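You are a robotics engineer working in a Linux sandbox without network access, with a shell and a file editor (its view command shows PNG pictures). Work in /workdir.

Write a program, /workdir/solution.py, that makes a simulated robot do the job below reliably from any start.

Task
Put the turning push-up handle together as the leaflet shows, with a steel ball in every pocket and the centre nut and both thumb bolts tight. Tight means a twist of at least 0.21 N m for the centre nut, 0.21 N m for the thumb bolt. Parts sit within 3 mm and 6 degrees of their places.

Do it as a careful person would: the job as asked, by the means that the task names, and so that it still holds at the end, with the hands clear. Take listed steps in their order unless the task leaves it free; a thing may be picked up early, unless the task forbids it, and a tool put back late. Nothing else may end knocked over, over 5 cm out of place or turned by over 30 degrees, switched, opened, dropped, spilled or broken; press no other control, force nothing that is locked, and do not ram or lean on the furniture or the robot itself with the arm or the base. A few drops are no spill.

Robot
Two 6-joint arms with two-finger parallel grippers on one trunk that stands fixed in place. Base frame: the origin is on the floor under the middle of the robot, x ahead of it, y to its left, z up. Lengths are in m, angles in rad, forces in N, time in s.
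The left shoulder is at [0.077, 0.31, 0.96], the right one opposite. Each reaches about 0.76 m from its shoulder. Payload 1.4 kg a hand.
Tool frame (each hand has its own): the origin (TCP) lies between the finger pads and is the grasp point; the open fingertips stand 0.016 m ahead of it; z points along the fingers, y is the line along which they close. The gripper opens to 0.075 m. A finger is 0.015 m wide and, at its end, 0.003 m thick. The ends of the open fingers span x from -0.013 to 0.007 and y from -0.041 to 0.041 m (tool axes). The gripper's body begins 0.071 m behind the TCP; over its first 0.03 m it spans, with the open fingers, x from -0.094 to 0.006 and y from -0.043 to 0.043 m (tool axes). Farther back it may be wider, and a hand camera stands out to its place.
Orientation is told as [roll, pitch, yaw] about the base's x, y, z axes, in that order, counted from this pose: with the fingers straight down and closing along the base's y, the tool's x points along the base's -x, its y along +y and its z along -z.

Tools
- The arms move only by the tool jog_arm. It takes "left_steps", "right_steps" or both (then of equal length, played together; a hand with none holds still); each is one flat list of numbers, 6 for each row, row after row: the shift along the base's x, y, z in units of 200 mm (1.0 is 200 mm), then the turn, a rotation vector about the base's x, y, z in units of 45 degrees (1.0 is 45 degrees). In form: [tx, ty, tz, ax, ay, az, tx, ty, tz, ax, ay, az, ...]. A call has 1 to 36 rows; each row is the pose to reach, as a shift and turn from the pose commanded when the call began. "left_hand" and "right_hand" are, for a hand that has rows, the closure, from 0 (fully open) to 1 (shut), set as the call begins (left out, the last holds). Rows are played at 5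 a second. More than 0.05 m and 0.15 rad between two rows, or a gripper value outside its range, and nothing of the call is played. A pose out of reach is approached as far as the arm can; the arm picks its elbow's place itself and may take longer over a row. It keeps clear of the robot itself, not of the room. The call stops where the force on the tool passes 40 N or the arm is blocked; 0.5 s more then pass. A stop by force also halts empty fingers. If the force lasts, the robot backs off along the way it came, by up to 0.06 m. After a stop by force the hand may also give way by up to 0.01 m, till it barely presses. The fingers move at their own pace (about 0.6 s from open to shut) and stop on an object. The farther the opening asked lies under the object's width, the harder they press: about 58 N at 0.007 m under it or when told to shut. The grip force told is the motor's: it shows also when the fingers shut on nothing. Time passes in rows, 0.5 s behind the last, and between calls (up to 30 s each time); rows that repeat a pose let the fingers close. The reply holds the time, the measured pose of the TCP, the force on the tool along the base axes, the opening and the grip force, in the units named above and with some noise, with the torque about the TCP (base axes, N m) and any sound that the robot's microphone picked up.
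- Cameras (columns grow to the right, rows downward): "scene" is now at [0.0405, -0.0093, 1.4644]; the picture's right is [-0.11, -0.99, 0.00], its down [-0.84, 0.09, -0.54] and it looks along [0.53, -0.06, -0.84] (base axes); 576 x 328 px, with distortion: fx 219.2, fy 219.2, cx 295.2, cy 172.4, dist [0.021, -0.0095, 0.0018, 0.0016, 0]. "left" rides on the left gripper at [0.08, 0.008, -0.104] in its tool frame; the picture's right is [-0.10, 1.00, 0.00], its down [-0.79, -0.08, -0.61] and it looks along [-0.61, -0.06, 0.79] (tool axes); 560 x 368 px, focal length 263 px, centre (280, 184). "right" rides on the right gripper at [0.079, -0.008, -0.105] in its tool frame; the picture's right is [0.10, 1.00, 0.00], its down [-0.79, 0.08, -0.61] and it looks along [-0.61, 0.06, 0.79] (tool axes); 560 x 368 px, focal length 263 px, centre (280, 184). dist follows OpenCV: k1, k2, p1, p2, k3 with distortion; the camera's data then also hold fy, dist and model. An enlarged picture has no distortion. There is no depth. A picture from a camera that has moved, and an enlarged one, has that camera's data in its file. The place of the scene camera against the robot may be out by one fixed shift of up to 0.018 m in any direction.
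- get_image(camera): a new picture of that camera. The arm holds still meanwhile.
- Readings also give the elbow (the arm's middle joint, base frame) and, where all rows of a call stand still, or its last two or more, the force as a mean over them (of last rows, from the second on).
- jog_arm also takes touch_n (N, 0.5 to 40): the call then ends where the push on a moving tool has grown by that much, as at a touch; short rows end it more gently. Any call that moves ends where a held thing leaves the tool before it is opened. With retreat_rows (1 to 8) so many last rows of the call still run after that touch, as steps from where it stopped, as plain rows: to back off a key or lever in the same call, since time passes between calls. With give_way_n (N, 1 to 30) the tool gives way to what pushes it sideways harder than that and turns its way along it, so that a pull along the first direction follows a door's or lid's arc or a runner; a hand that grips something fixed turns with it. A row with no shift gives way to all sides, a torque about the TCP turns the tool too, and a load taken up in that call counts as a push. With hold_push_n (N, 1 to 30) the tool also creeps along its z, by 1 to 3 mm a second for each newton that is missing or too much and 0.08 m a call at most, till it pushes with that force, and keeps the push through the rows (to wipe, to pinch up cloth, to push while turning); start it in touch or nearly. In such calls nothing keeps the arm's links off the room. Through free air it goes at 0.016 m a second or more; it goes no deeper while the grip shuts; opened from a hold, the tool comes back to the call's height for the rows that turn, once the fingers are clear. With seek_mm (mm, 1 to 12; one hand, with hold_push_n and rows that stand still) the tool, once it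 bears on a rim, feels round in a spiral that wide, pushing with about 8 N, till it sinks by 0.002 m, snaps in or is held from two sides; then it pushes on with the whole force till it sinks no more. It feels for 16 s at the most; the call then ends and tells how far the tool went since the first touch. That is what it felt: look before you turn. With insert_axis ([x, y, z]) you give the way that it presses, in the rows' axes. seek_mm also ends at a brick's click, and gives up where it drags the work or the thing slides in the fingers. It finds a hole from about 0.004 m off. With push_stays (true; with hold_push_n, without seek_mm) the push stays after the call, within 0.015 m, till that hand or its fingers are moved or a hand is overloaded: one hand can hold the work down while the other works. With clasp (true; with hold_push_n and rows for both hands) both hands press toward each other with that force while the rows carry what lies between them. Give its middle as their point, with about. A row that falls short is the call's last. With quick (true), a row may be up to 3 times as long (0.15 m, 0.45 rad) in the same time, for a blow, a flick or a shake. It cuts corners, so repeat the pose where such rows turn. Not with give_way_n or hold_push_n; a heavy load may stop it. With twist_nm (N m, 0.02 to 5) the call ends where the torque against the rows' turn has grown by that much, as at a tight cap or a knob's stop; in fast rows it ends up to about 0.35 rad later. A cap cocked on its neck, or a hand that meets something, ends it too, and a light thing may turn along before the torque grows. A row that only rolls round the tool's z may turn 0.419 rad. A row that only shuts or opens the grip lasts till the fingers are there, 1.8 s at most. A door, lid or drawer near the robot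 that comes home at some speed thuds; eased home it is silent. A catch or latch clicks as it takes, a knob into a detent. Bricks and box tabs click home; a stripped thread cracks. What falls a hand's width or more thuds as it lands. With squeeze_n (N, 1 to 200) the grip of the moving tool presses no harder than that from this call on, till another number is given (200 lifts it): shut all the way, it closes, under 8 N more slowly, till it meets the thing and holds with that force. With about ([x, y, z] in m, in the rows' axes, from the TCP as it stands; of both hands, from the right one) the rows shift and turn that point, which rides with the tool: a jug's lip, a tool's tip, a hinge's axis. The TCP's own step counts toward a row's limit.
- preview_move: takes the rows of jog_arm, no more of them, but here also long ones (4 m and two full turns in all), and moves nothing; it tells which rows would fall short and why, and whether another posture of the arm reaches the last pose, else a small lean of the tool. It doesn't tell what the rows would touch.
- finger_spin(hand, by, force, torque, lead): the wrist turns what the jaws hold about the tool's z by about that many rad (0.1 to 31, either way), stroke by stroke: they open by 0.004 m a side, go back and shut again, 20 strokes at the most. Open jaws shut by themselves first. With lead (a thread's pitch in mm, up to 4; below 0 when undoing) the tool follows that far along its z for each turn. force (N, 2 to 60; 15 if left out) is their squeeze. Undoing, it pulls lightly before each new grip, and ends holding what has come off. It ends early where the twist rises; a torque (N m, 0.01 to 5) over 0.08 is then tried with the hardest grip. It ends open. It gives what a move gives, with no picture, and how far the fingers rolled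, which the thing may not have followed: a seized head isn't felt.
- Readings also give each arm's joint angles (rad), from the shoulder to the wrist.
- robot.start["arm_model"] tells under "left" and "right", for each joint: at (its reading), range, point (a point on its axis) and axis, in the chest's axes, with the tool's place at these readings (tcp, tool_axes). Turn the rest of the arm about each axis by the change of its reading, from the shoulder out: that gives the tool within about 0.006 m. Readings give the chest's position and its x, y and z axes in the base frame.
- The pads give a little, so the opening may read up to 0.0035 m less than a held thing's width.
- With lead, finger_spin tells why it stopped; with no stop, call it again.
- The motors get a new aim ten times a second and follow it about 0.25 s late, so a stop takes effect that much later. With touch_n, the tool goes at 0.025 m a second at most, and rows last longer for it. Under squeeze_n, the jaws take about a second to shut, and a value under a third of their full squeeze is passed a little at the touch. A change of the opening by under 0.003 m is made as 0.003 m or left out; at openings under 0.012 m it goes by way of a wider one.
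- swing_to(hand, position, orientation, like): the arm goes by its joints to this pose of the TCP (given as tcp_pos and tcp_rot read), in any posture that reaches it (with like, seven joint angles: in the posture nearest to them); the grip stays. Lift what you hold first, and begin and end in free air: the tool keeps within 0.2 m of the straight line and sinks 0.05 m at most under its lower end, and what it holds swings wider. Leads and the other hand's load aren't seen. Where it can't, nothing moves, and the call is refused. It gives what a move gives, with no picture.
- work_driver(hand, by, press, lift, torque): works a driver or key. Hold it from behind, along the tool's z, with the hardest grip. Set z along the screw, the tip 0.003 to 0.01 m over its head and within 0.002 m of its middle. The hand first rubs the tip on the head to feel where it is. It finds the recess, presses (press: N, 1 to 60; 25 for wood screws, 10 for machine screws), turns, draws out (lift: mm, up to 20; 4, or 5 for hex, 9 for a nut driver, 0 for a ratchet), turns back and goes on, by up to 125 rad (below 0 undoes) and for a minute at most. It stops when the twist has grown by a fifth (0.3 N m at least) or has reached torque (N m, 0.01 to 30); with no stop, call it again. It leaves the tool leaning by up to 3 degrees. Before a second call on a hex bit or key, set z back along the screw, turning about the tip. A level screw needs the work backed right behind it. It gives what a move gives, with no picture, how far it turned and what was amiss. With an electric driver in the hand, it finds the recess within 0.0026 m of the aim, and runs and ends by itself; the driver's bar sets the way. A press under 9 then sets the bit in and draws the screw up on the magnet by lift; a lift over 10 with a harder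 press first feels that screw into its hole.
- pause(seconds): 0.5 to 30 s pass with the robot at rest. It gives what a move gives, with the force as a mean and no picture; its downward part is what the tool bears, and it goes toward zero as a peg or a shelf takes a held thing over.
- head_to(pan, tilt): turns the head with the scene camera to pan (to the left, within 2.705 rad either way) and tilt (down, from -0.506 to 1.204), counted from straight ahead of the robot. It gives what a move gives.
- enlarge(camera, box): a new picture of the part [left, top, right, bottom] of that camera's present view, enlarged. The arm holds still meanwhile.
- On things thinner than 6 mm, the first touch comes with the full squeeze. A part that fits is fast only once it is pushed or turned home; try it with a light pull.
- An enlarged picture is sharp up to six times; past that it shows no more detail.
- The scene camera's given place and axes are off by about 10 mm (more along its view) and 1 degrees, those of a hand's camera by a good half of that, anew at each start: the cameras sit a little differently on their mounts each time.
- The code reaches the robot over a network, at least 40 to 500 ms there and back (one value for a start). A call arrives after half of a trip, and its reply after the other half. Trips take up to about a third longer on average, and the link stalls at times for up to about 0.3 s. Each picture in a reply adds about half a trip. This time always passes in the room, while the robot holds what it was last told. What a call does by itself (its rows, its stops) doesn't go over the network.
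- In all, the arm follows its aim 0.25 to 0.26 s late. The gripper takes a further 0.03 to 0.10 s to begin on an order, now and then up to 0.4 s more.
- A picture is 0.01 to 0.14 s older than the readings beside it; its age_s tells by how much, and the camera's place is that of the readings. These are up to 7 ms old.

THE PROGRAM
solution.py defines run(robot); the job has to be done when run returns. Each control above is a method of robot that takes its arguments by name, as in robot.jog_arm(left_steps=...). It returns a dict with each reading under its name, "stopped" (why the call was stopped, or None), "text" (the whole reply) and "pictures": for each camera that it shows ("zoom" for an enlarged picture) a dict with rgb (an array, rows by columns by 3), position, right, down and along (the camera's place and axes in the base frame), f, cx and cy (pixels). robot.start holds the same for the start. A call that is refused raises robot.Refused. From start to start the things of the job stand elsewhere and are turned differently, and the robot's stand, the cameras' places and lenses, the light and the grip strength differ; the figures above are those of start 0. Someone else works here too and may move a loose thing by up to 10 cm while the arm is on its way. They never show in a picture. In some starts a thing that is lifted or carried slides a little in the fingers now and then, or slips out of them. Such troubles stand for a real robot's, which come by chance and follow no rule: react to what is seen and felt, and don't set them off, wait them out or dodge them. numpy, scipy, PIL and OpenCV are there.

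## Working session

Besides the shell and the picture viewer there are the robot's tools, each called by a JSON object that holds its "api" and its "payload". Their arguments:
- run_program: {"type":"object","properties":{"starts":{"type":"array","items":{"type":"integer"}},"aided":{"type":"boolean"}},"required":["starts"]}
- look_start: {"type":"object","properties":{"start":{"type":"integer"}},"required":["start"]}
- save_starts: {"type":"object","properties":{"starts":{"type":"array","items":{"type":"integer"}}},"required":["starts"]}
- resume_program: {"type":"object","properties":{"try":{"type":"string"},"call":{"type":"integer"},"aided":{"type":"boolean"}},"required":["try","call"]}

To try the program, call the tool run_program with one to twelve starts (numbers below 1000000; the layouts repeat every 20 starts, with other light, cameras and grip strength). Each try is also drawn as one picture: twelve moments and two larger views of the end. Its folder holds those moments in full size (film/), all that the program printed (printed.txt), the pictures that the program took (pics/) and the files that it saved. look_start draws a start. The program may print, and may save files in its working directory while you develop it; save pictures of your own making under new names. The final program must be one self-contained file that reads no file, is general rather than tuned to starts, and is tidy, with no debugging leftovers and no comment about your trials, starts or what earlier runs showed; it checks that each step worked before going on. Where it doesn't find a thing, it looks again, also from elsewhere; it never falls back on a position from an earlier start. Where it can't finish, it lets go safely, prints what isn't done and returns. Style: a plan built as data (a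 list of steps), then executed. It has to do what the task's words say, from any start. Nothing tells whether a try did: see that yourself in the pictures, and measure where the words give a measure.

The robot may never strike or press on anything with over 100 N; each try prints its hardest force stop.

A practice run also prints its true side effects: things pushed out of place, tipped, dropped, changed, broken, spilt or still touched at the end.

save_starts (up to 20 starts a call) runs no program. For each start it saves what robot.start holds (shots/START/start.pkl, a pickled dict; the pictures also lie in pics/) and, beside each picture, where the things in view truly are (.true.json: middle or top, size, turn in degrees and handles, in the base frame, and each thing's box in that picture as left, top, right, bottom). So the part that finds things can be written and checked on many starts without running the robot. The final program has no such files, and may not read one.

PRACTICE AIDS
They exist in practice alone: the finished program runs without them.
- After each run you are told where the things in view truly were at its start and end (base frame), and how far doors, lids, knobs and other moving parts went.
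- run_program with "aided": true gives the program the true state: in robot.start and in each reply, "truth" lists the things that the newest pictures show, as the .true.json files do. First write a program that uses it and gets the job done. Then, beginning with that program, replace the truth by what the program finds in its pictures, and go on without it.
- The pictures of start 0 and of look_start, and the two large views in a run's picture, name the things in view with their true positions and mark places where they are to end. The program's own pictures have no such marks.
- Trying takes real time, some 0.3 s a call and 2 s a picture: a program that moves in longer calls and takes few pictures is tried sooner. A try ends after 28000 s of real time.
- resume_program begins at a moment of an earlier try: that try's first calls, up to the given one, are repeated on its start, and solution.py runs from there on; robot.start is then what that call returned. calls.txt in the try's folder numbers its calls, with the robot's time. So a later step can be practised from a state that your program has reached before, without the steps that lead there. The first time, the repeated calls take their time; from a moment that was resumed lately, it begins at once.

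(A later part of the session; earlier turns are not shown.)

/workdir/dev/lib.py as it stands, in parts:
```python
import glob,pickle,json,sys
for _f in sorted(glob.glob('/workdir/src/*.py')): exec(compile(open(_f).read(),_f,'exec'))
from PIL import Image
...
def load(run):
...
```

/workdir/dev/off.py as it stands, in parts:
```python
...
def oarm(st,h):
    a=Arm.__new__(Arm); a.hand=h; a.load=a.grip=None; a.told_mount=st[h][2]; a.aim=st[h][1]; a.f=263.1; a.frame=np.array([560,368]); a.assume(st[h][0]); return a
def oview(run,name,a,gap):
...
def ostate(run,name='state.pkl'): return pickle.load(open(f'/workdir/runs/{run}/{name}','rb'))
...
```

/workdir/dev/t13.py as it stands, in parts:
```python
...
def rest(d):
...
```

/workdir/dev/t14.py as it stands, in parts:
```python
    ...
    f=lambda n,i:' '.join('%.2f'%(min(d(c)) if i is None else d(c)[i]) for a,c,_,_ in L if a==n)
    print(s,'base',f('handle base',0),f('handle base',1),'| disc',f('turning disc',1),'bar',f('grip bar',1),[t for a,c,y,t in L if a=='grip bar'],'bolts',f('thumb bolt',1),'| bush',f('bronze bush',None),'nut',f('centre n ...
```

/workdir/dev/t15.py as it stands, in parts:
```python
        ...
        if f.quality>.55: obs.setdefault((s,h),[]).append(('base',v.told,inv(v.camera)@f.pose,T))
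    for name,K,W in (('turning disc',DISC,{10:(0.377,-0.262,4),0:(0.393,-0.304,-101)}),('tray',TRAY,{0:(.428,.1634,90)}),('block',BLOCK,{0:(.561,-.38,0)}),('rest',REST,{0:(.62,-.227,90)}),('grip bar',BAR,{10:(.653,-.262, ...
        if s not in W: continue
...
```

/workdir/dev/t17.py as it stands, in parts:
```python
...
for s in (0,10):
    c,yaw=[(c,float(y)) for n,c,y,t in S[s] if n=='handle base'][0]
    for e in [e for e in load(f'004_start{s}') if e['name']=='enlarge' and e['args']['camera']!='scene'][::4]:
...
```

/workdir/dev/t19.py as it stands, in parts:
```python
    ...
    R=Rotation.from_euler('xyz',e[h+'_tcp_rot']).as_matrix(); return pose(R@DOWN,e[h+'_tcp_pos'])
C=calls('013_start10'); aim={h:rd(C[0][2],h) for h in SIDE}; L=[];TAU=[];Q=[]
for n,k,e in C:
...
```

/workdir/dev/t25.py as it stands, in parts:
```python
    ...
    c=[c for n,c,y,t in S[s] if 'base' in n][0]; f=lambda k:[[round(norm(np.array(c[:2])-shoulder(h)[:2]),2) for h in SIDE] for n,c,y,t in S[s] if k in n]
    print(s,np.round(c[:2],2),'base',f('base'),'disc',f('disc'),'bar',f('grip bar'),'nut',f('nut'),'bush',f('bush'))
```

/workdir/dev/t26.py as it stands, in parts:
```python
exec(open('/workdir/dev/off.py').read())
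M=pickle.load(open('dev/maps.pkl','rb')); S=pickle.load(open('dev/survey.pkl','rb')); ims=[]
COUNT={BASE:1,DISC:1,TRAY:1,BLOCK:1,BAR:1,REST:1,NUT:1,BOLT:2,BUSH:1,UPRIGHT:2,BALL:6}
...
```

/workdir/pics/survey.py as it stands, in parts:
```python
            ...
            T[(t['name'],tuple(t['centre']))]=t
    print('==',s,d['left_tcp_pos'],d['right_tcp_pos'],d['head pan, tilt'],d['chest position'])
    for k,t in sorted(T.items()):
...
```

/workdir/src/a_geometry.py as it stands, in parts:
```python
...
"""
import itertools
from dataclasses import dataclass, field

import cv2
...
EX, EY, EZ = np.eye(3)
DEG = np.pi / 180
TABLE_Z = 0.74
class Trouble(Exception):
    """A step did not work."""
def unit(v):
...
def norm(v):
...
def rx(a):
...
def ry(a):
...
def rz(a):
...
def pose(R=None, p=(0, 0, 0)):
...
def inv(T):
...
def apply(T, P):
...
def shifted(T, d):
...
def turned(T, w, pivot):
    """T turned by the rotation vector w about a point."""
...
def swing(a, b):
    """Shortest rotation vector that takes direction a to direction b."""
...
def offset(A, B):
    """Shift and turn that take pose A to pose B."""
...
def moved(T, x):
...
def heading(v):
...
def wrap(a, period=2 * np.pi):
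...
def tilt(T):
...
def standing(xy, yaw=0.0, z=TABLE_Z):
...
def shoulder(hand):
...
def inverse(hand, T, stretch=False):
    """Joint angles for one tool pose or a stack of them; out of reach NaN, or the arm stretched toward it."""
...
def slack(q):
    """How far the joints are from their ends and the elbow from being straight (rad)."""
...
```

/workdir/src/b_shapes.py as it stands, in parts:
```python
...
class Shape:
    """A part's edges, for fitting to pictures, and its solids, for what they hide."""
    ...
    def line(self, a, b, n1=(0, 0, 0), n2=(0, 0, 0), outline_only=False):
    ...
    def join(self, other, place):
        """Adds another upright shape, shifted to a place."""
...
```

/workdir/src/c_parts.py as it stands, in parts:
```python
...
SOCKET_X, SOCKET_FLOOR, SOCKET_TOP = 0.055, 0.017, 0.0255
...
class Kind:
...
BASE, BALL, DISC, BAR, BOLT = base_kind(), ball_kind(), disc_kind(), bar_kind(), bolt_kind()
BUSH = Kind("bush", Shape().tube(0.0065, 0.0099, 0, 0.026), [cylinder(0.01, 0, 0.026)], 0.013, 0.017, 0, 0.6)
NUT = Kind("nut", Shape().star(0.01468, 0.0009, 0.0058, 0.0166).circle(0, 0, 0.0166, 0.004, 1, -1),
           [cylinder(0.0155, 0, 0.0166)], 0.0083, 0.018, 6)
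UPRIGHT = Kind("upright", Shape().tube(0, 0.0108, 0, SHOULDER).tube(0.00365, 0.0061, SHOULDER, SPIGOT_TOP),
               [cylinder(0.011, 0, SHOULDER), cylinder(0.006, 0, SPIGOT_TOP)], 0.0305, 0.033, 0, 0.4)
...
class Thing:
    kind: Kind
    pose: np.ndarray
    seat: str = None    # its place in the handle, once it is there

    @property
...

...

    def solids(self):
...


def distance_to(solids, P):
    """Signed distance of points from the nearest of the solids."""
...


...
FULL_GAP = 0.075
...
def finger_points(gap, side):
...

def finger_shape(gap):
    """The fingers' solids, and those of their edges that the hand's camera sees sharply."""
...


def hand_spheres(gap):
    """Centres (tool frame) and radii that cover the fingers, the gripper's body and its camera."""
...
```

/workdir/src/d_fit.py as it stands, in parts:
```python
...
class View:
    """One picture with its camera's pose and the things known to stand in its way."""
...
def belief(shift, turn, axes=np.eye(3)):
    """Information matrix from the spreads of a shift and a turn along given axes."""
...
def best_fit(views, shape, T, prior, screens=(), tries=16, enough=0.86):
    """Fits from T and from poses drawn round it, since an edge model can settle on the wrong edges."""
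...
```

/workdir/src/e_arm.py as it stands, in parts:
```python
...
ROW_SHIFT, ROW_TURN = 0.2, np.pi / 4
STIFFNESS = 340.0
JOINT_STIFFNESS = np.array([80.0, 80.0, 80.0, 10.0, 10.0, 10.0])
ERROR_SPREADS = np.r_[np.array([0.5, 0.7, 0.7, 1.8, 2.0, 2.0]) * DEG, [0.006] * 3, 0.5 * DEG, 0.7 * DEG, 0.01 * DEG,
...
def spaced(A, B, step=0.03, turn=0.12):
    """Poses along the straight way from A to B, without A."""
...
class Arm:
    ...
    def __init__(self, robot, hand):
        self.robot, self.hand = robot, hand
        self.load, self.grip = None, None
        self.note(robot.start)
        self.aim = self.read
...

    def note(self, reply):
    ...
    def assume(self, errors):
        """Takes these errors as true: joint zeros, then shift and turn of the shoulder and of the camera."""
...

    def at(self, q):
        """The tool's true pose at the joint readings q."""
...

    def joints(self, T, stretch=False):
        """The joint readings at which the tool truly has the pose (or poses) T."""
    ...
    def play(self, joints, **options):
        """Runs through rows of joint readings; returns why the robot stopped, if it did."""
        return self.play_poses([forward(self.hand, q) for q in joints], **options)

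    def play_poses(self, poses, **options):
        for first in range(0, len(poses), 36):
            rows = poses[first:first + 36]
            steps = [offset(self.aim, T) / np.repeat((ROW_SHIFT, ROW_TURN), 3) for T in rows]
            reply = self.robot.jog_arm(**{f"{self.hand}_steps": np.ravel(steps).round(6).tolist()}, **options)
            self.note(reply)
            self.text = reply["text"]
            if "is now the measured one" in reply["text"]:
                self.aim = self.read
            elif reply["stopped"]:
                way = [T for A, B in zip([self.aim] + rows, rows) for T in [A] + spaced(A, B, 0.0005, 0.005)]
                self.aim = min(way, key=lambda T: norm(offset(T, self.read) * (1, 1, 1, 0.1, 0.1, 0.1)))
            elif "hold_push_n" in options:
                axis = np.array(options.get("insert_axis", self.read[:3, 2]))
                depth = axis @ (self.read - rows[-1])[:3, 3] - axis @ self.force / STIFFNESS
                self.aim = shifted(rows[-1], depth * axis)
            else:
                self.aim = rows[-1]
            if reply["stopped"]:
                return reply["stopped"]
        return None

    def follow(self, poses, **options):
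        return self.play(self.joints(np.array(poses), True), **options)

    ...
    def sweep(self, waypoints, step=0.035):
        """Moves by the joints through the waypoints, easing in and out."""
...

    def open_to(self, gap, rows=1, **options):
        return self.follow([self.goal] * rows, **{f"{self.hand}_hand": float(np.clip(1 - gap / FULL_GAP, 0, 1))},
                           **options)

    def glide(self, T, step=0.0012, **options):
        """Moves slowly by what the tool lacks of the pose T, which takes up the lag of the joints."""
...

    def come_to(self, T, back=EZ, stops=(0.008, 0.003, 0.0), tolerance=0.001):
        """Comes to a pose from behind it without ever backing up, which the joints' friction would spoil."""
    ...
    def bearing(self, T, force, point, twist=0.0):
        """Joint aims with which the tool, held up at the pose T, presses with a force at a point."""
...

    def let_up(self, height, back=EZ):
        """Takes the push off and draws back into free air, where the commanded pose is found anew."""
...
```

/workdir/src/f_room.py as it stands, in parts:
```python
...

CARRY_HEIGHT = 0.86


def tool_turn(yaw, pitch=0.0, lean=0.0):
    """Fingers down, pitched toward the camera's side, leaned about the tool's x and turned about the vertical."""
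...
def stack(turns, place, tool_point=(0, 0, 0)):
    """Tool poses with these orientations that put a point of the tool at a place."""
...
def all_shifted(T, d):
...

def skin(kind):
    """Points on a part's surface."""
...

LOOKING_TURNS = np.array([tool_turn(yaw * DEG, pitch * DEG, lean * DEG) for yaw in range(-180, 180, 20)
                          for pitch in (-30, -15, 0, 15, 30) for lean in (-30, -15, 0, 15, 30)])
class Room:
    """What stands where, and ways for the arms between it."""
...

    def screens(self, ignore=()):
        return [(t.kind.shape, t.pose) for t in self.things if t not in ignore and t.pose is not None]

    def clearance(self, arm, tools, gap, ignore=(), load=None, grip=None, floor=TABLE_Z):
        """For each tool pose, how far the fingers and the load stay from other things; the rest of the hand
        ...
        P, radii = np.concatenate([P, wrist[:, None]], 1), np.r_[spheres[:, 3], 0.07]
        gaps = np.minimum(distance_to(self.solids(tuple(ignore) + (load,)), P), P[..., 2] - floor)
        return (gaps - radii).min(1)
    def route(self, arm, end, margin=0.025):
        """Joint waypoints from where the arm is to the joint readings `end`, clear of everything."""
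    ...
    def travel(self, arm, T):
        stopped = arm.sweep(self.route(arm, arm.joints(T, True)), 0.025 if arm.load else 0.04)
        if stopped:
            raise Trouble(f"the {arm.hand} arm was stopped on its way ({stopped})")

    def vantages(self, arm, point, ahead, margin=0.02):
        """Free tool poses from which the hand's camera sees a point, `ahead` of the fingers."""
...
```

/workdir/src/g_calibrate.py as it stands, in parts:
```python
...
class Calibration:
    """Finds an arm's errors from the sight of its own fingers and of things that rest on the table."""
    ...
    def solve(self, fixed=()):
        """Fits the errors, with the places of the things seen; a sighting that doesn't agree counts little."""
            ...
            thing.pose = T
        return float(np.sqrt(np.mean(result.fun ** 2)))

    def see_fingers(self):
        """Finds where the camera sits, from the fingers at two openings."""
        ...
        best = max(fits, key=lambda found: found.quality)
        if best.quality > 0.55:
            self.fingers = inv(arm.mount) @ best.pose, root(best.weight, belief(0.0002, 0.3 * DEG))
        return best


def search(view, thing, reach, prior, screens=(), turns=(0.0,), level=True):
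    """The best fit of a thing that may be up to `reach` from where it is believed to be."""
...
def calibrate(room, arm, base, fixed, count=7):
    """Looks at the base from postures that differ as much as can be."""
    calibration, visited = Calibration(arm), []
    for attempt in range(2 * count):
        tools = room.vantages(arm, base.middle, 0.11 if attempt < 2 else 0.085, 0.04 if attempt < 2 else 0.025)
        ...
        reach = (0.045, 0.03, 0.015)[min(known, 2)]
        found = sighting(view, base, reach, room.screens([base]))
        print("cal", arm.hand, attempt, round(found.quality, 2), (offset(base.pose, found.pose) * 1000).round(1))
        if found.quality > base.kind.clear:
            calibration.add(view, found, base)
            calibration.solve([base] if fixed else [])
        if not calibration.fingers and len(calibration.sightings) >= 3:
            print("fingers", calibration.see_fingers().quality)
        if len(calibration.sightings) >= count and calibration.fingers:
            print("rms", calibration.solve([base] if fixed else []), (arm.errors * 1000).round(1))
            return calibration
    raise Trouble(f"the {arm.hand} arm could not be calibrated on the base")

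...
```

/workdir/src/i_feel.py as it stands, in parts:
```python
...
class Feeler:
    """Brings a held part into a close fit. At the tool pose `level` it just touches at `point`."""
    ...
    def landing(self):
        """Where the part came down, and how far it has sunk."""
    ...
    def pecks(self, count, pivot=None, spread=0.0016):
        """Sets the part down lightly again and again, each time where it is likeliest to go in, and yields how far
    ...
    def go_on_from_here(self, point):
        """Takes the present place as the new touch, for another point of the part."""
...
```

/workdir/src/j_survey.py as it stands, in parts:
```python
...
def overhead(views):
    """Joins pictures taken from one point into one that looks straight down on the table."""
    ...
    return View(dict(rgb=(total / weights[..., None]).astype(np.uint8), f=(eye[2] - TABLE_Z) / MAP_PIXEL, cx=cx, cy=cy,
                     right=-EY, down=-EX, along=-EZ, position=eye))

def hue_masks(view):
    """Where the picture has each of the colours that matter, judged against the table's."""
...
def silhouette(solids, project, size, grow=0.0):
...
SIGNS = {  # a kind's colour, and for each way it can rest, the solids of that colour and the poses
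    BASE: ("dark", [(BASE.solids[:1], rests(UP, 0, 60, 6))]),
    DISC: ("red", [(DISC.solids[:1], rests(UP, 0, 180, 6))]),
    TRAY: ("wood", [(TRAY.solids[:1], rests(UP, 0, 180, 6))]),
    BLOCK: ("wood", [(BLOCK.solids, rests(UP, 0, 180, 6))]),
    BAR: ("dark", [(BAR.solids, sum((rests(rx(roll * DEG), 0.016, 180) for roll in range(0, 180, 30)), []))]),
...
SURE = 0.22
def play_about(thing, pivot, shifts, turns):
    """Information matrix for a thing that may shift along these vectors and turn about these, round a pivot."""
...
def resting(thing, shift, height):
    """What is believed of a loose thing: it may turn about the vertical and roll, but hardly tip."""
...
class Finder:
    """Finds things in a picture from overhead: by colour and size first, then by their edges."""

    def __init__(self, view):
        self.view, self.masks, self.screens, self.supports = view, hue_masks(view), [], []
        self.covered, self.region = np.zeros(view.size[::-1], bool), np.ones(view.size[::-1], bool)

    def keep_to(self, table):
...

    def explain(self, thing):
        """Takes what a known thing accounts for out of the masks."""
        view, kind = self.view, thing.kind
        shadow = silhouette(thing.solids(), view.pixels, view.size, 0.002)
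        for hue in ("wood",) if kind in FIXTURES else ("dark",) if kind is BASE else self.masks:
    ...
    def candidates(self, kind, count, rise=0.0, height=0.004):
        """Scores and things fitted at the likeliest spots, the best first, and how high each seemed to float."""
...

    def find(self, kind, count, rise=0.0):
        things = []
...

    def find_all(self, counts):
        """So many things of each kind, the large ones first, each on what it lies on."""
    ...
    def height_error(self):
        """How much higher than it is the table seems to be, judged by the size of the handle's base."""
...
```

```bash
cd /workdir; cp -r src /tmp/src_old; python - <<'E'
p='src/e_arm.py'; s=open(p).read()
old=s[s.index('    def play_poses('):s.index('    def follow(')]
new='''    def play_poses(self, poses, **options):
        poses = [T for A, B in zip([self.aim] + poses, poses) for T in spaced(A, B, 0.048, 0.145)]
        for first in range(0, len(poses), 36):
            rows = poses[first:first + 36]
            steps = [offset(self.aim, T) / np.repeat((ROW_SHIFT, ROW_TURN), 3) for T in rows]
            reply = self.robot.jog_arm(**{f"{self.hand}_steps": np.ravel(steps).round(6).tolist()}, **options)
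            self.note(reply)
            short = "out of reach" in reply["text"]
            if short or reply["stopped"]: note("   !", reply["stopped"], brief(reply["text"]))  # DEV
            if "is now the measured one" in reply["text"]:
                self.aim = self.read
            elif reply["stopped"] or short:
                way = [T for A, B in zip([self.aim] + rows, rows) for T in [A] + spaced(A, B, 0.0005, 0.005)]
                self.aim = min(way, key=lambda T: norm(offset(T, self.read) * (1, 1, 1, 0.1, 0.1, 0.1)))
            else:
                self.aim = rows[-1]
            if reply["stopped"] and "twist_nm" in options:
                return True
            if reply["stopped"] or short and norm(offset(self.aim, poses[-1])[:3]) > 0.015:
                raise Trouble(f"the {self.hand} arm didn't get through a move ({reply['stopped'] or 'out of reach'})")
        return False

'''
s=s.replace(old,new)
s=s.replace('"""Runs through rows of joint readings; returns why the robot stopped, if it did."""','"""Runs through rows of joint readings; tells whether a twist that was watched for ended them."""')
s=s.replace('''        self.load, self.grip = None, None
''','''        self.load, self.grip, self.way = None, None, None
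''')
s=s.replace('''    def at(self, q):''','''    def nudge(self, shift):
        """Takes the arm to stand elsewhere by this much, till the errors are assumed again."""
        self.stand = shifted(self.stand, shift)

    def at(self, q):''')
old=s[s.index('    def open_to('):s.index('    def glide(')]
new='''    def open_to(self, gap, rows=1, **options):
        self.play_poses([self.aim] * rows, **{f"{self.hand}_hand": float(np.clip(1 - gap / FULL_GAP, 0, 1))}, **options)

'''
s=s.replace(old,new)
old=s[s.index('    def let_up('):]
new='''    def press(self, T, force, point, rows=4):
        self.play([self.bearing(T, -force * EZ, point)] * rows)

    def relax(self):
        """Takes the push off, where the tool is."""
        self.play_poses(spaced(self.aim, shifted(self.read, 0.002 * EZ), 0.02) + [shifted(self.read, 0.002 * EZ)])

    def back_off(self, distance, back=EZ):
        """Draws the tool back by a distance, or as far as it can go."""
        poses = spaced(self.goal, shifted(self.goal, distance * back), 0.012)
        reached = np.cumprod(slack(self.joints(np.array(poses))) > 0.01).sum()
        if reached:
            self.follow(poses[:reached])

    def view(self, points, margin):
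        """An enlarged picture that shows the points and a margin round them."""
        Q = apply(inv(self.tool @ self.mount), np.reshape(points, (-1, 3)))
        uv, border = self.f * Q[:, :2] / Q[:, 2:] + self.frame / 2, self.f * margin / Q[:, 2].mean()
        low, high = np.clip([uv.min(0) - border, uv.max(0) + border], 0, self.frame)
        size = self.frame * np.clip(((high - low) / self.frame).max(), 1 / 6, 1)
        corner = np.clip((low + high - size) / 2, 0, self.frame - size)
        reply = self.robot.enlarge(camera=self.hand, box=np.r_[corner, corner + size].round(2).tolist())
        view = View(reply["pictures"]["zoom"])
        self.read = view.read = view.told @ inv(self.told_mount)
        view.camera, view.screens = self.tool @ self.mount, [(finger_shape(self.gap)[1], self.tool)]
        if self.load:
            view.screens.append((self.load.kind.shape, self.held))
        return view
'''
s=s.replace(old,new).replace('STIFFNESS = 340.0\n','')
open(p,'w').write(s)

p='src/c_parts.py'; s=open(p).read()
s=s.replace('''    pose: np.ndarray
    seat: str = None    # its place in the handle, once it is there
''','''    pose: np.ndarray    # None while a hand holds it
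''')
s=s.replace('''def distance_to(solids, P):''','''@functools.cache
def skin(kind):
    """Points on a part's surface."""
    points = []
    for frame, half, is_round in kind.solids:
        count = 16 if half[0] > 0.03 else 6
        ring = [rz(a)[:2, 0] for a in np.arange(count) * 2 * np.pi / count] if is_round else \\
            list(itertools.product((-1, 1), repeat=2))
        heights = np.linspace(-1, 1, 2 + int(half[2] / 0.012))
        points += [apply(frame, half * (x, y, z)) for x, y in ring for z in heights]
    return np.array(points)


def distance_to(solids, P):''')
s=s.replace('def finger_shape(gap):','@functools.lru_cache(64)\ndef finger_shape(gap):')
open(p,'w').write(s)
p='src/a_geometry.py'; s=open(p).read()
s=s.replace('import itertools\nfrom dataclasses import dataclass, field\n','import functools\nimport itertools\nfrom dataclasses import dataclass\n')
open(p,'w').write(s)

p='src/f_room.py'; s=open(p).read()
s=s.replace(s[s.index('def skin(kind):'):s.index('LOOKING_TURNS')],'').replace('CARRY_HEIGHT = 0.86\n\n\n','')
s=s.replace('''    def screens(self, ignore=()):
        return [(t.kind.shape, t.pose) for t in self.things if t not in ignore and t.pose is not None]
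''','''    def screens(self, thing, ignore=()):
        """The things that may hide some of this one."""
        return [(t.kind.shape, t.pose) for t in self.things if t is not thing and t not in ignore and t.pose is not None
                and norm(t.middle - thing.middle) < t.kind.radius + thing.kind.radius + 0.06]
''')
s=s.replace('''        stopped = arm.sweep(self.route(arm, arm.joints(T, True)), 0.025 if arm.load else 0.04)
        if stopped:
            raise Trouble(f"the {arm.hand} arm was stopped on its way ({stopped})")
''','''        arm.sweep(self.route(arm, arm.joints(T, True)), 0.025 if arm.load else 0.04)
''')
s=s.replace('self.solids(tuple(ignore) + (load,))','self.solids(ignore)')
open(p,'w').write(s)

p='src/g_calibrate.py'; s=open(p).read()
s=s.replace('room.screens([base])','room.screens(base)')
s=s.replace('''        print("cal", arm.hand, attempt, round(found.quality, 2), (offset(base.pose, found.pose) * 1000).round(1))
''','''        note("  cal", arm.hand, attempt, round(found.quality, 2), mm(offset(base.pose, found.pose)))  # DEV
''')
s=s.replace('''            print("fingers", calibration.see_fingers().quality)
''','''            calibration.see_fingers()
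''')
s=s.replace('''            print("rms", calibration.solve([base] if fixed else []), (arm.errors * 1000).round(1))
            return calibration
''','''            calibration.solve([base] if fixed else [])
            note("  errors", mm(arm.errors))  # DEV
            return
''')
s=s.replace('''        if best.quality > 0.55:
''','''        note("  fingers", round(best.quality, 2))  # DEV
        if best.quality > 0.55:
''').replace('''belief(0.0002, 0.3 * DEG))
        return best
''','''belief(0.0002, 0.3 * DEG))
''').replace('''        return float(np.sqrt(np.mean(result.fun ** 2)))
''','''        note("  rms", np.sqrt(np.mean(result.fun ** 2)).round(2)) if len(self.sightings) >= 7 else 0  # DEV
''')
s=s.replace('''    calibration, visited = Calibration(arm), []
''','''    arm.assume(np.zeros(18))
    arm.open_to(FULL_GAP)
    calibration, visited = Calibration(arm), []
''')
open(p,'w').write(s)
E
cat > src/h_grasp.py <<'E'
# ---------------------------------------------------------------- choosing grasps

SPARE = 0.014       # by how much the fingers open wider than the thing they take


@dataclass(eq=False)
class Grasps:
    tools: np.ndarray       # the tool's poses in the part's frame
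    width: np.ndarray

    def __add__(self, other):
        return Grasps(np.concatenate([self.tools, other.tools]), np.concatenate([self.width, other.width]))


def pinch_point(depth):
    """The point between the pads that lies `depth` behind the fingertips."""
    return np.array([0.0005, 0, 0.016 - depth])


def pinches(kind, point, width, depth, yaws, pitches, leans=(0,)):
    """Grasps with a point of the part `depth` behind the fingertips; angles in degrees, as for tool_turn."""
    turns = [tool_turn(*np.multiply(angles, DEG)) for angles in itertools.product(yaws, pitches, leans)]
    tools, spheres = stack(np.array(turns), point, pinch_point(depth)), hand_spheres(width + 0.003)
    P = np.einsum("nij,kj->nki", tools[:, :3, :3], spheres[:, :3]) + tools[:, None, :3, 3]
    tools = tools[(distance_to(kind.solids, P) - spheres[:, 3]).min(1) > -0.0005]
    return Grasps(tools, np.full(len(tools), width))


@functools.cache
def grasps_for(kind, to_fit=True):
    """The grasps with which a part can be fitted into the handle, or all with which it can be moved."""
    round_about, pitches = range(0, 360, 15), range(-30, 41, 10) if to_fit else range(-60, 61, 10)
    if kind is BALL:
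        return pinches(kind, (0, 0, 0), 0.016, 0.0045, round_about, pitches, (-15, 0, 15))
    if kind is BUSH:
        return pinches(kind, (0, 0, 0.017), 0.02, 0.009, round_about, pitches)
    if kind is NUT:
        return pinches(kind, (0, 0, 0.011), 0.03, 0.006, range(0, 360, 60), pitches)
    if kind is UPRIGHT:
        return pinches(kind, (0, 0, 0.042), 0.022, 0.011, round_about, pitches)
    if kind is DISC:
        return (pinches(kind, (SOCKET_X, 0, 0.019), 0.032, 0.007, round_about, pitches)
                + pinches(kind, (-SOCKET_X, 0, 0.019), 0.032, 0.007, round_about, pitches))
    if kind is BAR:
        return pinches(kind, (0, 0, 0), 0.0325, 0.008, (0, 180), pitches, range(0, 360, 10))
    if to_fit:
        return pinches(kind, (0, 0, 0.085), 0.029, 0.007, range(0, 360, 10), (-55, -60, -65, -70))
    pitches = range(-140, 141, 10)
    return (pinches(kind, (0, 0, 0.085), 0.029, 0.007, range(0, 360, 10), pitches)
            + pinches(kind, (0, 0, 0.062), 0.006, 0.004, range(0, 360, 10), pitches))


def alike(kind, T):
    """The poses in which a part is as good as at T."""
    if kind is BAR:
        return np.array([T @ pose(R) for R in (np.eye(3), rz(np.pi), rx(np.pi), ry(np.pi))])
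    return np.array([T @ pose(rz(2 * np.pi * k / 36)) for k in range(36)])


def retreat(tools):
    """The direction in which a hand comes to a grasp and leaves it."""
    return unit(EZ - tools[..., :3, 2])


def strain(arm, tools):
    """A cost for postures near the arm's limits or far from upright; infinite beyond the limits."""
    q = arm.joints(tools)
    room = slack(q)
    slant = 0.5 * np.arccos(np.clip(-tools[..., 2, 2], -1, 1)) ** 2 + tools[..., 2, 1] ** 2
    return np.where(room > 0.06, 25 * np.maximum(0.3 - room, 0) ** 2 + 0.05 * q[..., 5] ** 2 + 3 * slant, np.inf)


def crowding(gaps, least=0.0):
    return np.where(gaps > least, np.maximum(1 - gaps / 0.006, 0) ** 2 + 0.3 * np.maximum(1 - gaps / 0.012, 0), np.inf)


@dataclass(eq=False)
class Way:
    """How an arm takes a thing from where it lies and brings it to a target."""
    cost: float
    arm: Arm
    thing: Thing
    origin: np.ndarray
    grasp: np.ndarray
    width: float
    target: np.ndarray


class Errand:
    """The ways to bring a thing to one of some target poses, coming from `rise` above; each target has its price."""

    def __init__(self, room, thing, grasps, targets, rise, prices=0.0):
        self.room, self.thing, self.grasps = room, thing, grasps
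        self.targets, self.rise, self.prices, self.known = targets, rise, prices, {}

    def placing(self, arm, k):
        """The least cost of putting the thing down with one of the grasps, and its target."""
        if (arm, k) not in self.known:
            tools = self.targets @ self.grasps.tools[k]
            cost = self.prices + np.maximum(strain(arm, tools), strain(arm, all_shifted(tools, self.rise * EZ)))
            chosen = np.flatnonzero(np.isfinite(cost))
            gaps = [self.room.clearance(arm, all_shifted(tools[chosen], up * EZ), self.grasps.width[k] + 0.008,
                                        [self.thing]) for up in (0, self.rise / 2)] if len(chosen) else [[]]
            cost[chosen] += crowding(np.min(gaps, 0), -0.002)
            self.known[arm, k] = cost.min(), self.targets[cost.argmin()]
        return self.known[arm, k]

    def picking(self, arm, origin):
        """What it costs to take the thing at a pose by each of the grasps."""
        tools = origin @ self.grasps.tools
        cost = np.maximum(strain(arm, tools), strain(arm, all_shifted(tools, 0.03 * retreat(tools))))
        cost[(tools[:, 2, 2] > -0.3) | (abs(tools[:, 2, 1]) > 0.6)] = np.inf
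        for width in np.unique(self.grasps.width):
            chosen = np.flatnonzero(np.isfinite(cost) & (self.grasps.width == width))
            T = tools[chosen]
            if len(T):
                cost[chosen] += crowding(np.min([
                    self.room.clearance(arm, all_shifted(T, back * retreat(T)), width + SPARE, [self.thing],
                                        floor=TABLE_Z - 0.004) for back in (0, 0.012, 0.03)], 0))
                tips = T[:, None, 2, :3] @ finger_points(width + SPARE, 1).T, T[:, None, 2, :3] @ finger_points(width + SPARE, -1).T
                cost[chosen[np.min(tips, (0, 2, 3)) + T[:, 2, 3] < TABLE_Z - 0.0015]] = np.inf
        return cost

    def best(self, arms, origin=None):
        """The cheapest way, from where the thing lies or from another pose; None if there is none."""
        origin, way = self.thing.pose if origin is None else origin, None
        for arm in arms:
            costs = self.picking(arm, origin)
            for k in np.argsort(costs)[:120]:
                if costs[k] >= (way.cost if way else np.inf):
                    break
                cost, target = self.placing(arm, k)
                if costs[k] + cost < (way.cost if way else np.inf):
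                    way = Way(costs[k] + cost, arm, self.thing, origin, self.grasps.tools[k], self.grasps.width[k], target)
        return way


@dataclass(eq=False)
class Stance:
    """How an arm stands over a knob: it turns clockwise through the yaws, at one pitch."""
    cost: float
    arm: Arm
    pitch: float
    yaws: np.ndarray

    def tool(self, yaw, point, depth):
        return stack([tool_turn(yaw, self.pitch)], point, pinch_point(depth))[0]


def best_stance(room, arms, point, depth, gap, ignore, spans):
    """The cheapest stance over a point for a turn by one of the spans (degrees), or None."""
    best, yaws = None, np.arange(180, -180, -10) * DEG
    for arm, pitch in itertools.product(arms, np.array([0, 12, 20, 25, 30, 35, 40]) * DEG):
        tools = stack(np.array([tool_turn(yaw, pitch) for yaw in yaws]), point, pinch_point(depth))
        cost = np.maximum(strain(arm, tools), strain(arm, all_shifted(tools, 0.015 * EZ)))
        chosen = np.flatnonzero(np.isfinite(cost))
        if len(chosen):
            cost[chosen] += crowding(room.clearance(arm, tools[chosen], gap, ignore), -0.002)
        for span in spans:
            steps = span // 10
            total = np.max([np.roll(cost, -k) for k in range(steps + 1)], 0) + 0.5 * (span < max(spans))
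            if total.min() < (best.cost if best else np.inf):
                best = Stance(total.min(), arm, pitch, yaws[total.argmin()] - np.linspace(0, span * DEG, span // 7 + 1))
    return best
E
```

```text
(no output)
```

```bash
cd /workdir; python - <<'E'
p='src/h_grasp.py'; s=open(p).read()
i=s.index("                tips = T[:"); j=s.index("        return cost\n\n    def best")
s=s[:i]+s[j:]
s=s.replace("floor=TABLE_Z - 0.004","floor=TABLE_Z - 0.001")
open(p,'w').write(s)
p='src/j_survey.py'; s=open(p).read()
s=s.replace('''    def explain(self, thing):''','''    def explain(self, thing, grow=0.002):''').replace("shadow = silhouette(thing.solids(), view.pixels, view.size, 0.002)","shadow = silhouette(thing.solids(), view.pixels, view.size, grow)")
s=s.replace('''    def __init__(self, view):
        self.view, self.masks, self.screens, self.supports = view, hue_masks(view), [], []
''','''    def __init__(self, view, blanks=()):
        self.view, self.masks, self.screens, self.supports = view, hue_masks(view), [], []
        self.blanks = blanks    # things that were looked for in vain
        self.log = []  # DEV
''')
old=s[s.index("    def find(self"):s.index("    def find_all")]
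new='''    def find(self, kind, count):
        things = []
        for score, thing, _ in self.candidates(kind, 3 * count + 2) if count else ():
            doubted = [blank for blank in self.blanks if blank.kind is kind and score < 0.5]
            apart = all(norm(thing.middle - other.middle) > 0.014 for other in things + doubted)
            self.log.append((kind.name, round(score, 2), apart and len(things) < count, thing.middle))  # DEV
            if score > SURE and apart and len(things) < count:
                things.append(thing)
        for thing in things:
            self.explain(thing)
        return things

'''
s=s.replace(old,new)
open(p,'w').write(s)
E
cat > src/k_bench.py <<'E'
# ---------------------------------------------------------------- the bench: what is where, taking and putting down

STOCK = {BASE: 1, DISC: 1, TRAY: 1, BLOCK: 1, BAR: 1, REST: 1, NUT: 1, BOLT: 2, BUSH: 1, UPRIGHT: 2, BALL: 6}
SQUEEZE = {BALL: 15, BUSH: 30, DISC: 200, NUT: 25, UPRIGHT: 25, BAR: 40, BOLT: 25}
PARKED = {hand: pose(tool_turn(0.5 * side, 20 * DEG), (0.24, 0.43 * side, 1.05)) for hand, side in SIDE.items()}
DISC_SEAT = 0.028
BAR_SEAT = DISC_SEAT + SOCKET_FLOOR + SHOULDER + BAR_HALF


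class Bench:
    """The arms, the loose things, and the handle as far as it is built."""

    def __init__(self, robot):
        self.robot, self.room, self.table = robot, Room(), None
        self.arms = [Arm(robot, hand) for hand in SIDE]
        self.head_error = None
        self.handle = {}        # the parts that are in place, by the names of their places
        self.blanks = []

    def loose(self, kind):
        return [thing for thing in self.room.things if thing.kind is kind and thing not in self.handle.values()]

    def pocket(self, k):
        return pose(p=apply(self.handle["base"].pose, POCKETS[k] + (PLATE_TOP + BALL_RADIUS) * EZ))

    def empty_pockets(self):
        return [k for k in range(len(POCKETS)) if ("ball", k) not in self.handle]

    def is_parked(self, arm):
        return norm((arm.tool - PARKED[arm.hand])[:3, 3]) < 0.04

    def park(self, but=None):
        for arm in self.arms:
            if arm is not but and not self.is_parked(arm):
                self.room.travel(arm, PARKED[arm.hand])

    # ------------------------------------------------------------ looking with the head

    def survey(self):
        """Finds everything anew."""
        self.park()
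        view = head_picture(self.robot)
        finder = Finder(view, self.blanks)
        if self.head_error is None:
            self.head_error = pose(p=-finder.height_error() * EZ)
        view.camera = self.head_error @ view.camera
        self.table = Table(finder)
        finder.keep_to(self.table)
        self.find_handle(finder)
        built = list(self.handle.values())
        counts = {kind: count - sum(part.kind is kind for part in built) for kind, count in STOCK.items()}
        self.room.things, self.room.furniture = built + finder.find_all(counts), self.table.solids()
        self.claim_balls()
        surveyed(self, finder)  # DEV

    def find_handle(self, finder):
        """Finds the handle by its topmost large part. Balls that show are left to be found again."""
        name, kind, rise = next(entry for entry in (("bar", BAR, BAR_SEAT - 0.016), ("disc", DISC, DISC_SEAT),
                                                    ("base", BASE, 0)) if entry[0] in self.handle or entry[1] is BASE)
        found = finder.candidates(kind, 3, rise)
        if not found or found[0][0] < SURE:
            raise Trouble(f"the handle's {name} isn't in view")
        self.move_handle(self.handle.setdefault(name, found[0][1]), found[0][1].pose)
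        if kind is BASE:
            self.handle = {place: part for place, part in self.handle.items() if part.kind is not BALL}
        for part in self.handle.values():
            finder.explain(part)

    def claim_balls(self):
        for ball, k in itertools.product(self.loose(BALL), self.empty_pockets()):
            if norm((ball.pose - self.pocket(k))[:2, 3]) < 0.006:
                ball.pose, self.handle["ball", k] = self.pocket(k), ball

    def move_handle(self, part, seen):
        """Moves the whole handle so that one of its parts is where it was seen."""
        turn = heading(seen[:3, 0]) - heading(part.pose[:3, 0])
        R = rz(wrap(turn, 2 * np.pi / part.kind.fold) if part.kind in (BASE, DISC, BAR) else 0.0)
        change = pose(R, seen[:3, 3] - R @ part.pose[:3, 3])
        for other in self.handle.values():
            other.pose = change @ other.pose

    # ------------------------------------------------------------ looking with the hands

    def look_round(self, kind):
        """Looks down on the table with the hands' cameras for a thing that the head doesn't see."""
        for across, along in itertools.product((0.25, 0.65, -0.25, -0.65), (-0.45, 0.3)):
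            point = apply(self.table.pose, self.table.half * (along, across, 0))
            arm = min(self.arms, key=lambda arm: norm(shoulder(arm.hand) - point))
            point -= max(norm((point - shoulder(arm.hand))[:2]) - 0.45, 0) * unit((point - shoulder(arm.hand)) * (1, 1, 0))
            tools = self.room.vantages(arm, point, 0.17, 0.03)
            if not len(tools):
                continue
            self.park(arm)
            self.room.travel(arm, tools[np.argmin(unit(point - (tools @ arm.mount)[:, :3, 3])[:, 2])])
            finder = Finder(overhead([arm.view(point, 1.0)]), self.blanks)
            finder.keep_to(self.table)
            for thing in self.room.things:
                finder.explain(thing, 0.005)
            self.room.things += finder.find(kind, STOCK[kind] - sum(thing.kind is kind for thing in self.room.things))
            self.claim_balls()
            note("  look round", point, [x[:3] for x in finder.log[:4]])  # DEV
            if sum(thing.kind is kind for thing in self.room.things) == STOCK[kind]:
                return

    def see_loose(self, arm, thing, reach):
        """Measures a loose thing. Its offset is put down to the arm, so that its neighbours stay its neighbours."""
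        view = arm.view(apply(thing.pose, skin(thing.kind)), reach + 0.003)
        prior, screens = resting(thing, 0.004, 0.002), self.room.screens(thing)
        found = search(view, thing, reach, prior, screens)
        if thing.kind in (BAR, BOLT):
            found = best_fit([view], thing.kind.shape, found.pose, prior, screens, enough=0.75)
        note("  loose", thing.kind.name, round(found.quality, 2), found.count, mm(offset(thing.pose, found.pose)))  # DEV
        if found.quality < thing.kind.clear:
            self.blanks.append(Thing(thing.kind, thing.pose))
            raise Trouble(f"the {thing.kind.name} isn't where it was seen")
        miss = thing.middle - Thing(thing.kind, found.pose).middle
        thing.pose = shifted(found.pose, miss)
        arm.nudge(miss)

    def see_load(self, arm):
        """Measures how the thing sits in the fingers."""
        thing, tool = Thing(arm.load.kind, arm.held), arm.tool
        if abs(arm.gap - arm.way.width) > 0.005:
            raise Trouble(f"the {thing.kind.name} isn't in the fingers")
        view = arm.view(apply(thing.pose, skin(thing.kind)), 0.006)
        view.screens.pop()
        axes, roll = tool[:3, :3].T, {BOLT: 0.3, BAR: 0.15}.get(thing.kind, 0.01)
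        prior = play_about(thing, apply(tool, pinch_point(0.007)), axes * [[0.003], [0.0015], [0.003]],
                           np.vstack([axes * [[0.03], [0.07], [0.03]], roll * thing.axis]))
        found = best_fit([view], thing.kind.shape, thing.pose, prior, tries=20 * (thing.kind in (BAR, BOLT)))
        if found.quality < 0.8:
            found = max(found, search(view, thing, 0.008, prior, level=False), key=lambda other: other.quality)
        if found.quality < 0.6 and thing.kind is not BALL:
            found = max(found, best_fit([view], thing.kind.shape, thing.pose, prior / 9, tries=40, enough=0.7),
                        key=lambda other: other.quality)
        note("  load", round(found.quality, 2), found.count, mm(offset(thing.pose, found.pose)), arm.gap)  # DEV
        if found.quality < thing.kind.clear:
            raise Trouble(f"the {thing.kind.name} can't be made out in the fingers")
        arm.grip = inv(arm.tool) @ found.pose

    def measure(self, arm, part, points=None, turn=0.02, reach=0.006, turns=(0.0,), level=True):
        """Fits a part of the handle near where it should be."""
        points = apply(part.pose, skin(part.kind)) if points is None else points
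        view, screens = arm.view(points, reach + 0.002), self.room.screens(part)
        found = search(view, part, reach, belief(0.003, (0.005, 0.005, turn)), screens, turns, level)
        note("  part", part.kind.name, round(found.quality, 2), found.count, mm(offset(part.pose, found.pose)))  # DEV
        return found

    def see_handle(self, arm, part, points=None, **options):
        """Measures where the handle is, by one of its parts."""
        for reach in (0.006, 0.016):
            found = self.measure(arm, part, points, reach=reach, **options)
            if found.quality > part.kind.clear:
                self.move_handle(part, found.pose)
                return found
        raise Trouble(f"the handle's {part.kind.name} isn't where it was")

    # ------------------------------------------------------------ taking and putting down

    def fetch(self, kind, targets, rise, prices=0.0):
        """Takes a loose part in a way that can bring it to one of the targets; returns the arm that holds it."""
        if not self.loose(kind):
            self.look_round(kind)
        if not self.loose(kind):
            raise Trouble(f"no {kind.name} was found")
        for _ in range(3):
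            errands = [Errand(self.room, thing, grasps_for(kind), targets, rise, prices) for thing in self.loose(kind)]
            ways = [way for way in (errand.best(self.arms) for errand in errands) if way]
            if ways:
                way = min(ways, key=lambda way: way.cost + 0.3 * self.is_parked(way.arm))
                self.take(way)
                return way.arm
            self.move_within_reach(errands)
        raise Trouble(f"the {kind.name} can't be taken so as to fit it")

    def move_within_reach(self, errands):
        """Puts a thing down elsewhere on the table, or turned, so that its errand can be done."""
        for errand in errands:
            thing, options = errand.thing, []
            for T in self.resting_places(thing):
                onward = errand.best(self.arms, T)
                if onward:
                    options.append((onward.cost, T))
            ways = []
            for cost, T in sorted(options, key=lambda option: option[0])[:40]:
                targets = T[None] if thing.kind is BOLT else alike(thing.kind, T)[::1 if thing.kind is BAR else 6]
                way = Errand(self.room, thing, grasps_for(thing.kind, False), targets, 0.03, cost).best(self.arms)
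                ways += [way] if way else []
                if len(ways) > 4:
                    break
            if ways:
                way = min(ways, key=lambda way: way.cost)
                self.take(way)
                self.put_down(way.arm, way.target)
                return
        raise Trouble(f"the {errands[0].thing.kind.name} is out of reach")

    def resting_places(self, thing, count=90):
        """Free poses on the table, within easy reach, in which a thing would rest."""
        spots = self.table.free_spots(0.03 + thing.kind.radius / 2)
        reach = np.min([np.linalg.norm((spots - shoulder(hand))[:, :2], axis=1) for hand in SIDE], 0)
        spots, poses, chance = spots[(reach > 0.2) & (reach < 0.52)], SIGNS[thing.kind][1][0][1], self.room.chance
        solids, places = self.room.solids([thing]), []
        for _ in range(40 * count):
            T = poses[chance.integers(len(poses))]
            T = shifted(T, (chance.choice(spots) - Thing(thing.kind, T).middle) * (1, 1, 0))
            if distance_to(solids, apply(T, skin(thing.kind))).min() > 0.018:
                places.append(T)
            if len(places) == count:
                break
        return places

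    def take(self, way):
        arm, thing, tool = way.arm, way.thing, way.origin @ way.grasp
        note(" take", thing.kind.name, thing.middle, arm.hand, "cost", round(way.cost, 2), slants(way))  # DEV
        self.park(arm)
        back = retreat(tool)
        hovers = np.array([shifted(tool, distance * back) for distance in (0.03, 0.045, 0.06, 0.08)])
        free = np.minimum(self.room.clearance(arm, hovers, way.width + SPARE), 0.02) - np.arange(4) * 1e-4
        hover = (0.03, 0.045, 0.06, 0.08)[np.argmax(np.where(slack(arm.joints(hovers)) > 0.04, free, -1))]
        arm.open_to(way.width + SPARE)
        self.room.travel(arm, shifted(tool, hover * back))
        try:
            for distance, reach in ((hover, 0.018), (0.015, 0.005)):
                if distance < hover:
                    arm.line(shifted(tool, distance * back))
                before = Thing(thing.kind, thing.pose)
                self.see_loose(arm, thing, reach)
                turn = offset(before.pose, thing.pose)[3:] if thing.kind in (NUT, DISC) else swing(before.axis, thing.axis)
                tool = turned(tool, turn, thing.middle)
                if norm((arm.tool - shifted(tool, distance * back))[:2, 3]) > 0.005:
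                    arm.line(shifted(tool, distance * back))
            arm.come_to(tool, back)
            arm.open_to(0, 5, squeeze_n=SQUEEZE[thing.kind])
            if abs(arm.gap - way.width) > 0.005:
                self.blanks.append(Thing(thing.kind, thing.pose))
                arm.open_to(max(way.width, arm.gap) + SPARE, 3)
                raise Trouble(f"the fingers missed the {thing.kind.name}")
            way.origin = thing.pose
            arm.load, arm.grip, arm.way, thing.pose = thing, inv(arm.tool) @ thing.pose, way, None
            arm.back_off(0.01)
            arm.back_off(0.03, back)
        finally:
            way.origin = shifted(way.origin, -arm.stand[:3, 3])
            arm.assume(arm.errors)
            way.origin = shifted(way.origin, arm.stand[:3, 3])
        self.see_load(arm)

    def tool_for(self, arm, place):
        """The tool's pose that has the load at a place, turned about the vertical as its way was planned."""
        tool = place @ inv(arm.grip)
        if arm.load.kind is BAR:
            return tool
        return turned(tool, offset(tool, arm.way.target @ arm.way.grasp)[5] * EZ, place[:3, 3])

    def let_go(self, arm, place, wider=0.012, back=None):
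        """Opens the fingers on a thing that now rests at a place, and leaves it."""
        arm.open_to(arm.gap + wider, 4)
        thing, arm.load = arm.load, None
        thing.pose = place
        arm.back_off(0.04, retreat(arm.tool) if back is None else back)
        return thing

    def put_down(self, arm, place):
        """Sets the load down on the table."""
        kind = arm.load.kind

        def tool():
            held = Thing(kind, arm.way.tool_at(place) @ arm.grip)
            return shifted(turned(arm.way.tool_at(place), swing(held.axis, Thing(kind, place).axis), held.middle),
                           Thing(kind, place).middle - held.middle)

        self.room.travel(arm, shifted(tool(), 0.025 * EZ))
        self.see_load(arm)
        arm.come_to(shifted(tool(), 0.003 * EZ))
        arm.press(tool(), 1.0, arm.tool[:3, 3])
        self.let_go(arm, place)

    def make_safe(self):
        """Puts back what a hand holds and takes the hands away."""
        for arm in self.arms:
            if self.is_parked(arm):
                continue
            if arm.load:
                try:
                    arm.back_off(0.03)
                    if abs(arm.gap - arm.way.width) < 0.005:
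                        self.put_down(arm, arm.way.origin)
                except Trouble as trouble:
                    print(f"while putting the {arm.load.kind.name} back: {trouble}")
            if arm.load:
                self.room.things.remove(arm.load)
                arm.load = None
            arm.relax()
            arm.open_to(arm.gap + 0.01, 3)
            arm.back_off(0.03, retreat(arm.tool))
        self.park()
E
cat > src/l_steps.py <<'E'
# ---------------------------------------------------------------- the steps of the job

ORIGIN = np.zeros(3)


def calibrate_arms(bench):
    """Calibrates both arms on the base, then sets the head's camera by them."""
    base = bench.handle["base"]
    seen = base.pose
    for k, arm in enumerate(sorted(bench.arms, key=lambda arm: norm(shoulder(arm.hand) - base.middle))):
        bench.park(arm)
        calibrate(bench.room, arm, base, fixed=k > 0)
    bench.head_error = base.pose @ inv(seen) @ bench.head_error
    measured = base.middle
    bench.survey()
    if norm((base.middle - measured)[:2]) > 0.004:
        bench.head_error = seen @ inv(shifted(base.pose, measured - base.middle)) @ bench.head_error
        raise Trouble("the base was moved meanwhile")


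def hover(bench, arm, place, height, part, points=None):
    """Brings the load over its place and measures both. `place` gives that place as the handle now stands."""
    T = shifted(bench.tool_for(arm, place()), height * EZ)
    if norm((T - arm.tool)[:3, 3]) > 0.03:
        bench.room.travel(arm, T)
    else:
        arm.come_to(T)
    bench.see_load(arm)
    bench.see_handle(arm, part, points)


def feel_in(bench, arm, place, depth, count=14):
    """Sets the load into the close fit whose mouth it touches at `place`; tells whether it sank by `depth`."""
    feeler = Feeler(arm, bench.tool_for(arm, place), place[:3, 3])
    for n, sunk in enumerate(feeler.pecks(count)):
        note("  peck", n, mm(feeler.landing()))  # DEV
        if sunk > depth:
            return True
    arm.relax()
    arm.back_off(0.008)
    return False


def check_seated(bench, arm, name, part, tolerance=0.002, **options):
    """Looks whether a part that was let go sits in its place; only then does it count as part of the handle."""
    found = bench.measure(arm, part, reach=0.003, **options)
    if found.quality < part.kind.clear or norm((found.pose - part.pose)[:3, 3]) > tolerance + 0.002:
        raise Trouble(f"the {part.kind.name} doesn't sit in its place")
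    bench.handle[name] = part


def fill_pocket(bench, count):
    """Puts balls into empty pockets till so many are filled."""
    while len(POCKETS) - len(bench.empty_pockets()) < count:
        if not bench.loose(BALL):
            bench.look_round(BALL)
            if len(POCKETS) - len(bench.empty_pockets()) >= count:
                return
        k = bench.empty_pockets()[0]
        arm = bench.fetch(BALL, alike(BALL, bench.pocket(k)), 0.03)
        hover(bench, arm, lambda: bench.pocket(k), 0.025, bench.handle["base"])
        ball = Thing(BALL, arm.held)
        arm.come_to(shifted(arm.way.tool_at(arm.way.target), 0.002 * EZ + bench.pocket(k)[:3, 3]
                            - (arm.way.tool_at(arm.way.target) @ arm.grip)[:3, 3]))
        ball = bench.let_go(arm, bench.pocket(k), 0.009)
        ball_dev(bench, arm, ball)  # DEV
        check_seated(bench, arm, ("ball", k), ball)


def count_balls(bench):
    bench.survey()
    fill_pocket(bench, len(POCKETS))


def fit_bush(bench):
    base = bench.handle["base"]

    def at(height):
        return shifted(base.pose, height * EZ)

    arm = bench.fetch(BUSH, alike(BUSH, at(PLATE_TOP)), 0.06)
    for height in (0.02, 0.007, 0.007):
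        hover(bench, arm, lambda: at(STUD_STEP), height, base)
        if height < 0.01 and feel_in(bench, arm, at(STUD_STEP), 0.003):
            break
    else:
        raise Trouble("the bush doesn't go over the stud")
    lower(arm, bench.tool_for(arm, at(PLATE_TOP + 0.002)))
    check_seated(bench, arm, "bush", bench.let_go(arm, at(PLATE_TOP), back=EZ))


def lower(arm, T):
    """Lowers the load, which its fit guides, to the height that it has with the tool at T."""
    for _ in range(3):
        lacking = (arm.tool - T)[2, 3]
        if lacking < 0.0015:
            return
        arm.follow(spaced(arm.goal, shifted(arm.goal, -min(lacking, (arm.goal - T)[2, 3] + 0.012) * EZ), 0.002))


def foresight(bench, disc):
    """How hard the later steps would be with the disc at this pose."""
    room, total = bench.room, 0.0
    bar = Thing(BAR, shifted(disc, (BAR_SEAT - DISC_SEAT) * EZ))
    tools = (alike(BAR, bar.pose)[:2, None] @ pinches(BAR, ORIGIN, 0.0325, 0.008, (0,), range(-30, 41, 10)).tools).reshape(-1, 4, 4)
    arm = min(bench.arms, key=lambda arm: sum(norm(shoulder(arm.hand) - thing.middle) for thing in bench.loose(BAR)))
    total += min(4.0, (strain(arm, tools) + crowding(room.clearance(arm, tools, 0.04))).min())
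    for side in (1, -1):
        hole = shifted(bar.pose, side * SOCKET_X * bar.axis)
        stance = best_stance(room, bench.arms, hole[:3, 3] + 0.02 * EZ, 0.0045, 0.04, (), (120, 60))
        total += min(stance.cost, 6.0) if stance else 8.0
    return total


def fit_disc(bench):
    base = bench.handle["base"]

    def at(height):
        return shifted(base.pose, height * EZ)

    targets = alike(DISC, at(DISC_SEAT))
    prices = np.tile([foresight(bench, T) for T in targets[:18]], 2)
    note("  prices", prices[:18].round(1))  # DEV
    arm = bench.fetch(DISC, targets, 0.05, prices - prices.min())
    for height in (0.026, 0.007, 0.007):
        hover(bench, arm, lambda: at(STUD_STEP), height, base)
        if height < 0.01 and feel_in(bench, arm, at(STUD_STEP), 0.0018):
            break
    else:
        raise Trouble("the disc doesn't go over the bush")
    arm.press(arm.tool, 3.0, arm.held[:3, 3])
    place = standing(base.pose[:2, 3], heading(arm.held[:3, 0]), arm.held[2, 3])
    arm.relax()
    check_seated(bench, arm, "disc", bench.let_go(arm, place), 0.004)


def press_disc(bench):
    """Pushes the disc home with a fingertip on each side of the stud."""
    base, disc = bench.handle["base"], bench.handle["disc"]
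    gap = 0.026
    for force in (22, 28, 32):
        stance = best_stance(bench.room, bench.arms, disc.pose[:3, 3] + 0.011 * EZ, 0, gap, [base, bench.handle["bush"]], (0,))
        if not stance:
            raise Trouble("the disc's middle is out of reach")
        arm, yaw = stance.arm, stance.yaws[0]

        def top():
            return apply(disc.pose, 0.008 * EZ)

        def tool(height):
            return stance.tool(yaw, top() + (height + 0.006 * np.sin(stance.pitch)) * EZ, 0)

        bench.park(arm)
        arm.open_to(gap)
        bench.room.travel(arm, tool(0.035))
        bench.see_handle(arm, disc)
        arm.come_to(tool(0.003))
        for share in np.linspace(0.15, 1, 7):
            level = shifted(tool(0), (arm.tool - tool(0))[2, 3] * EZ)
            arm.press(level, share * force, top(), 3)
            note("  press", round(share * force), mm(offset(tool(0), arm.tool)), arm.force)  # DEV
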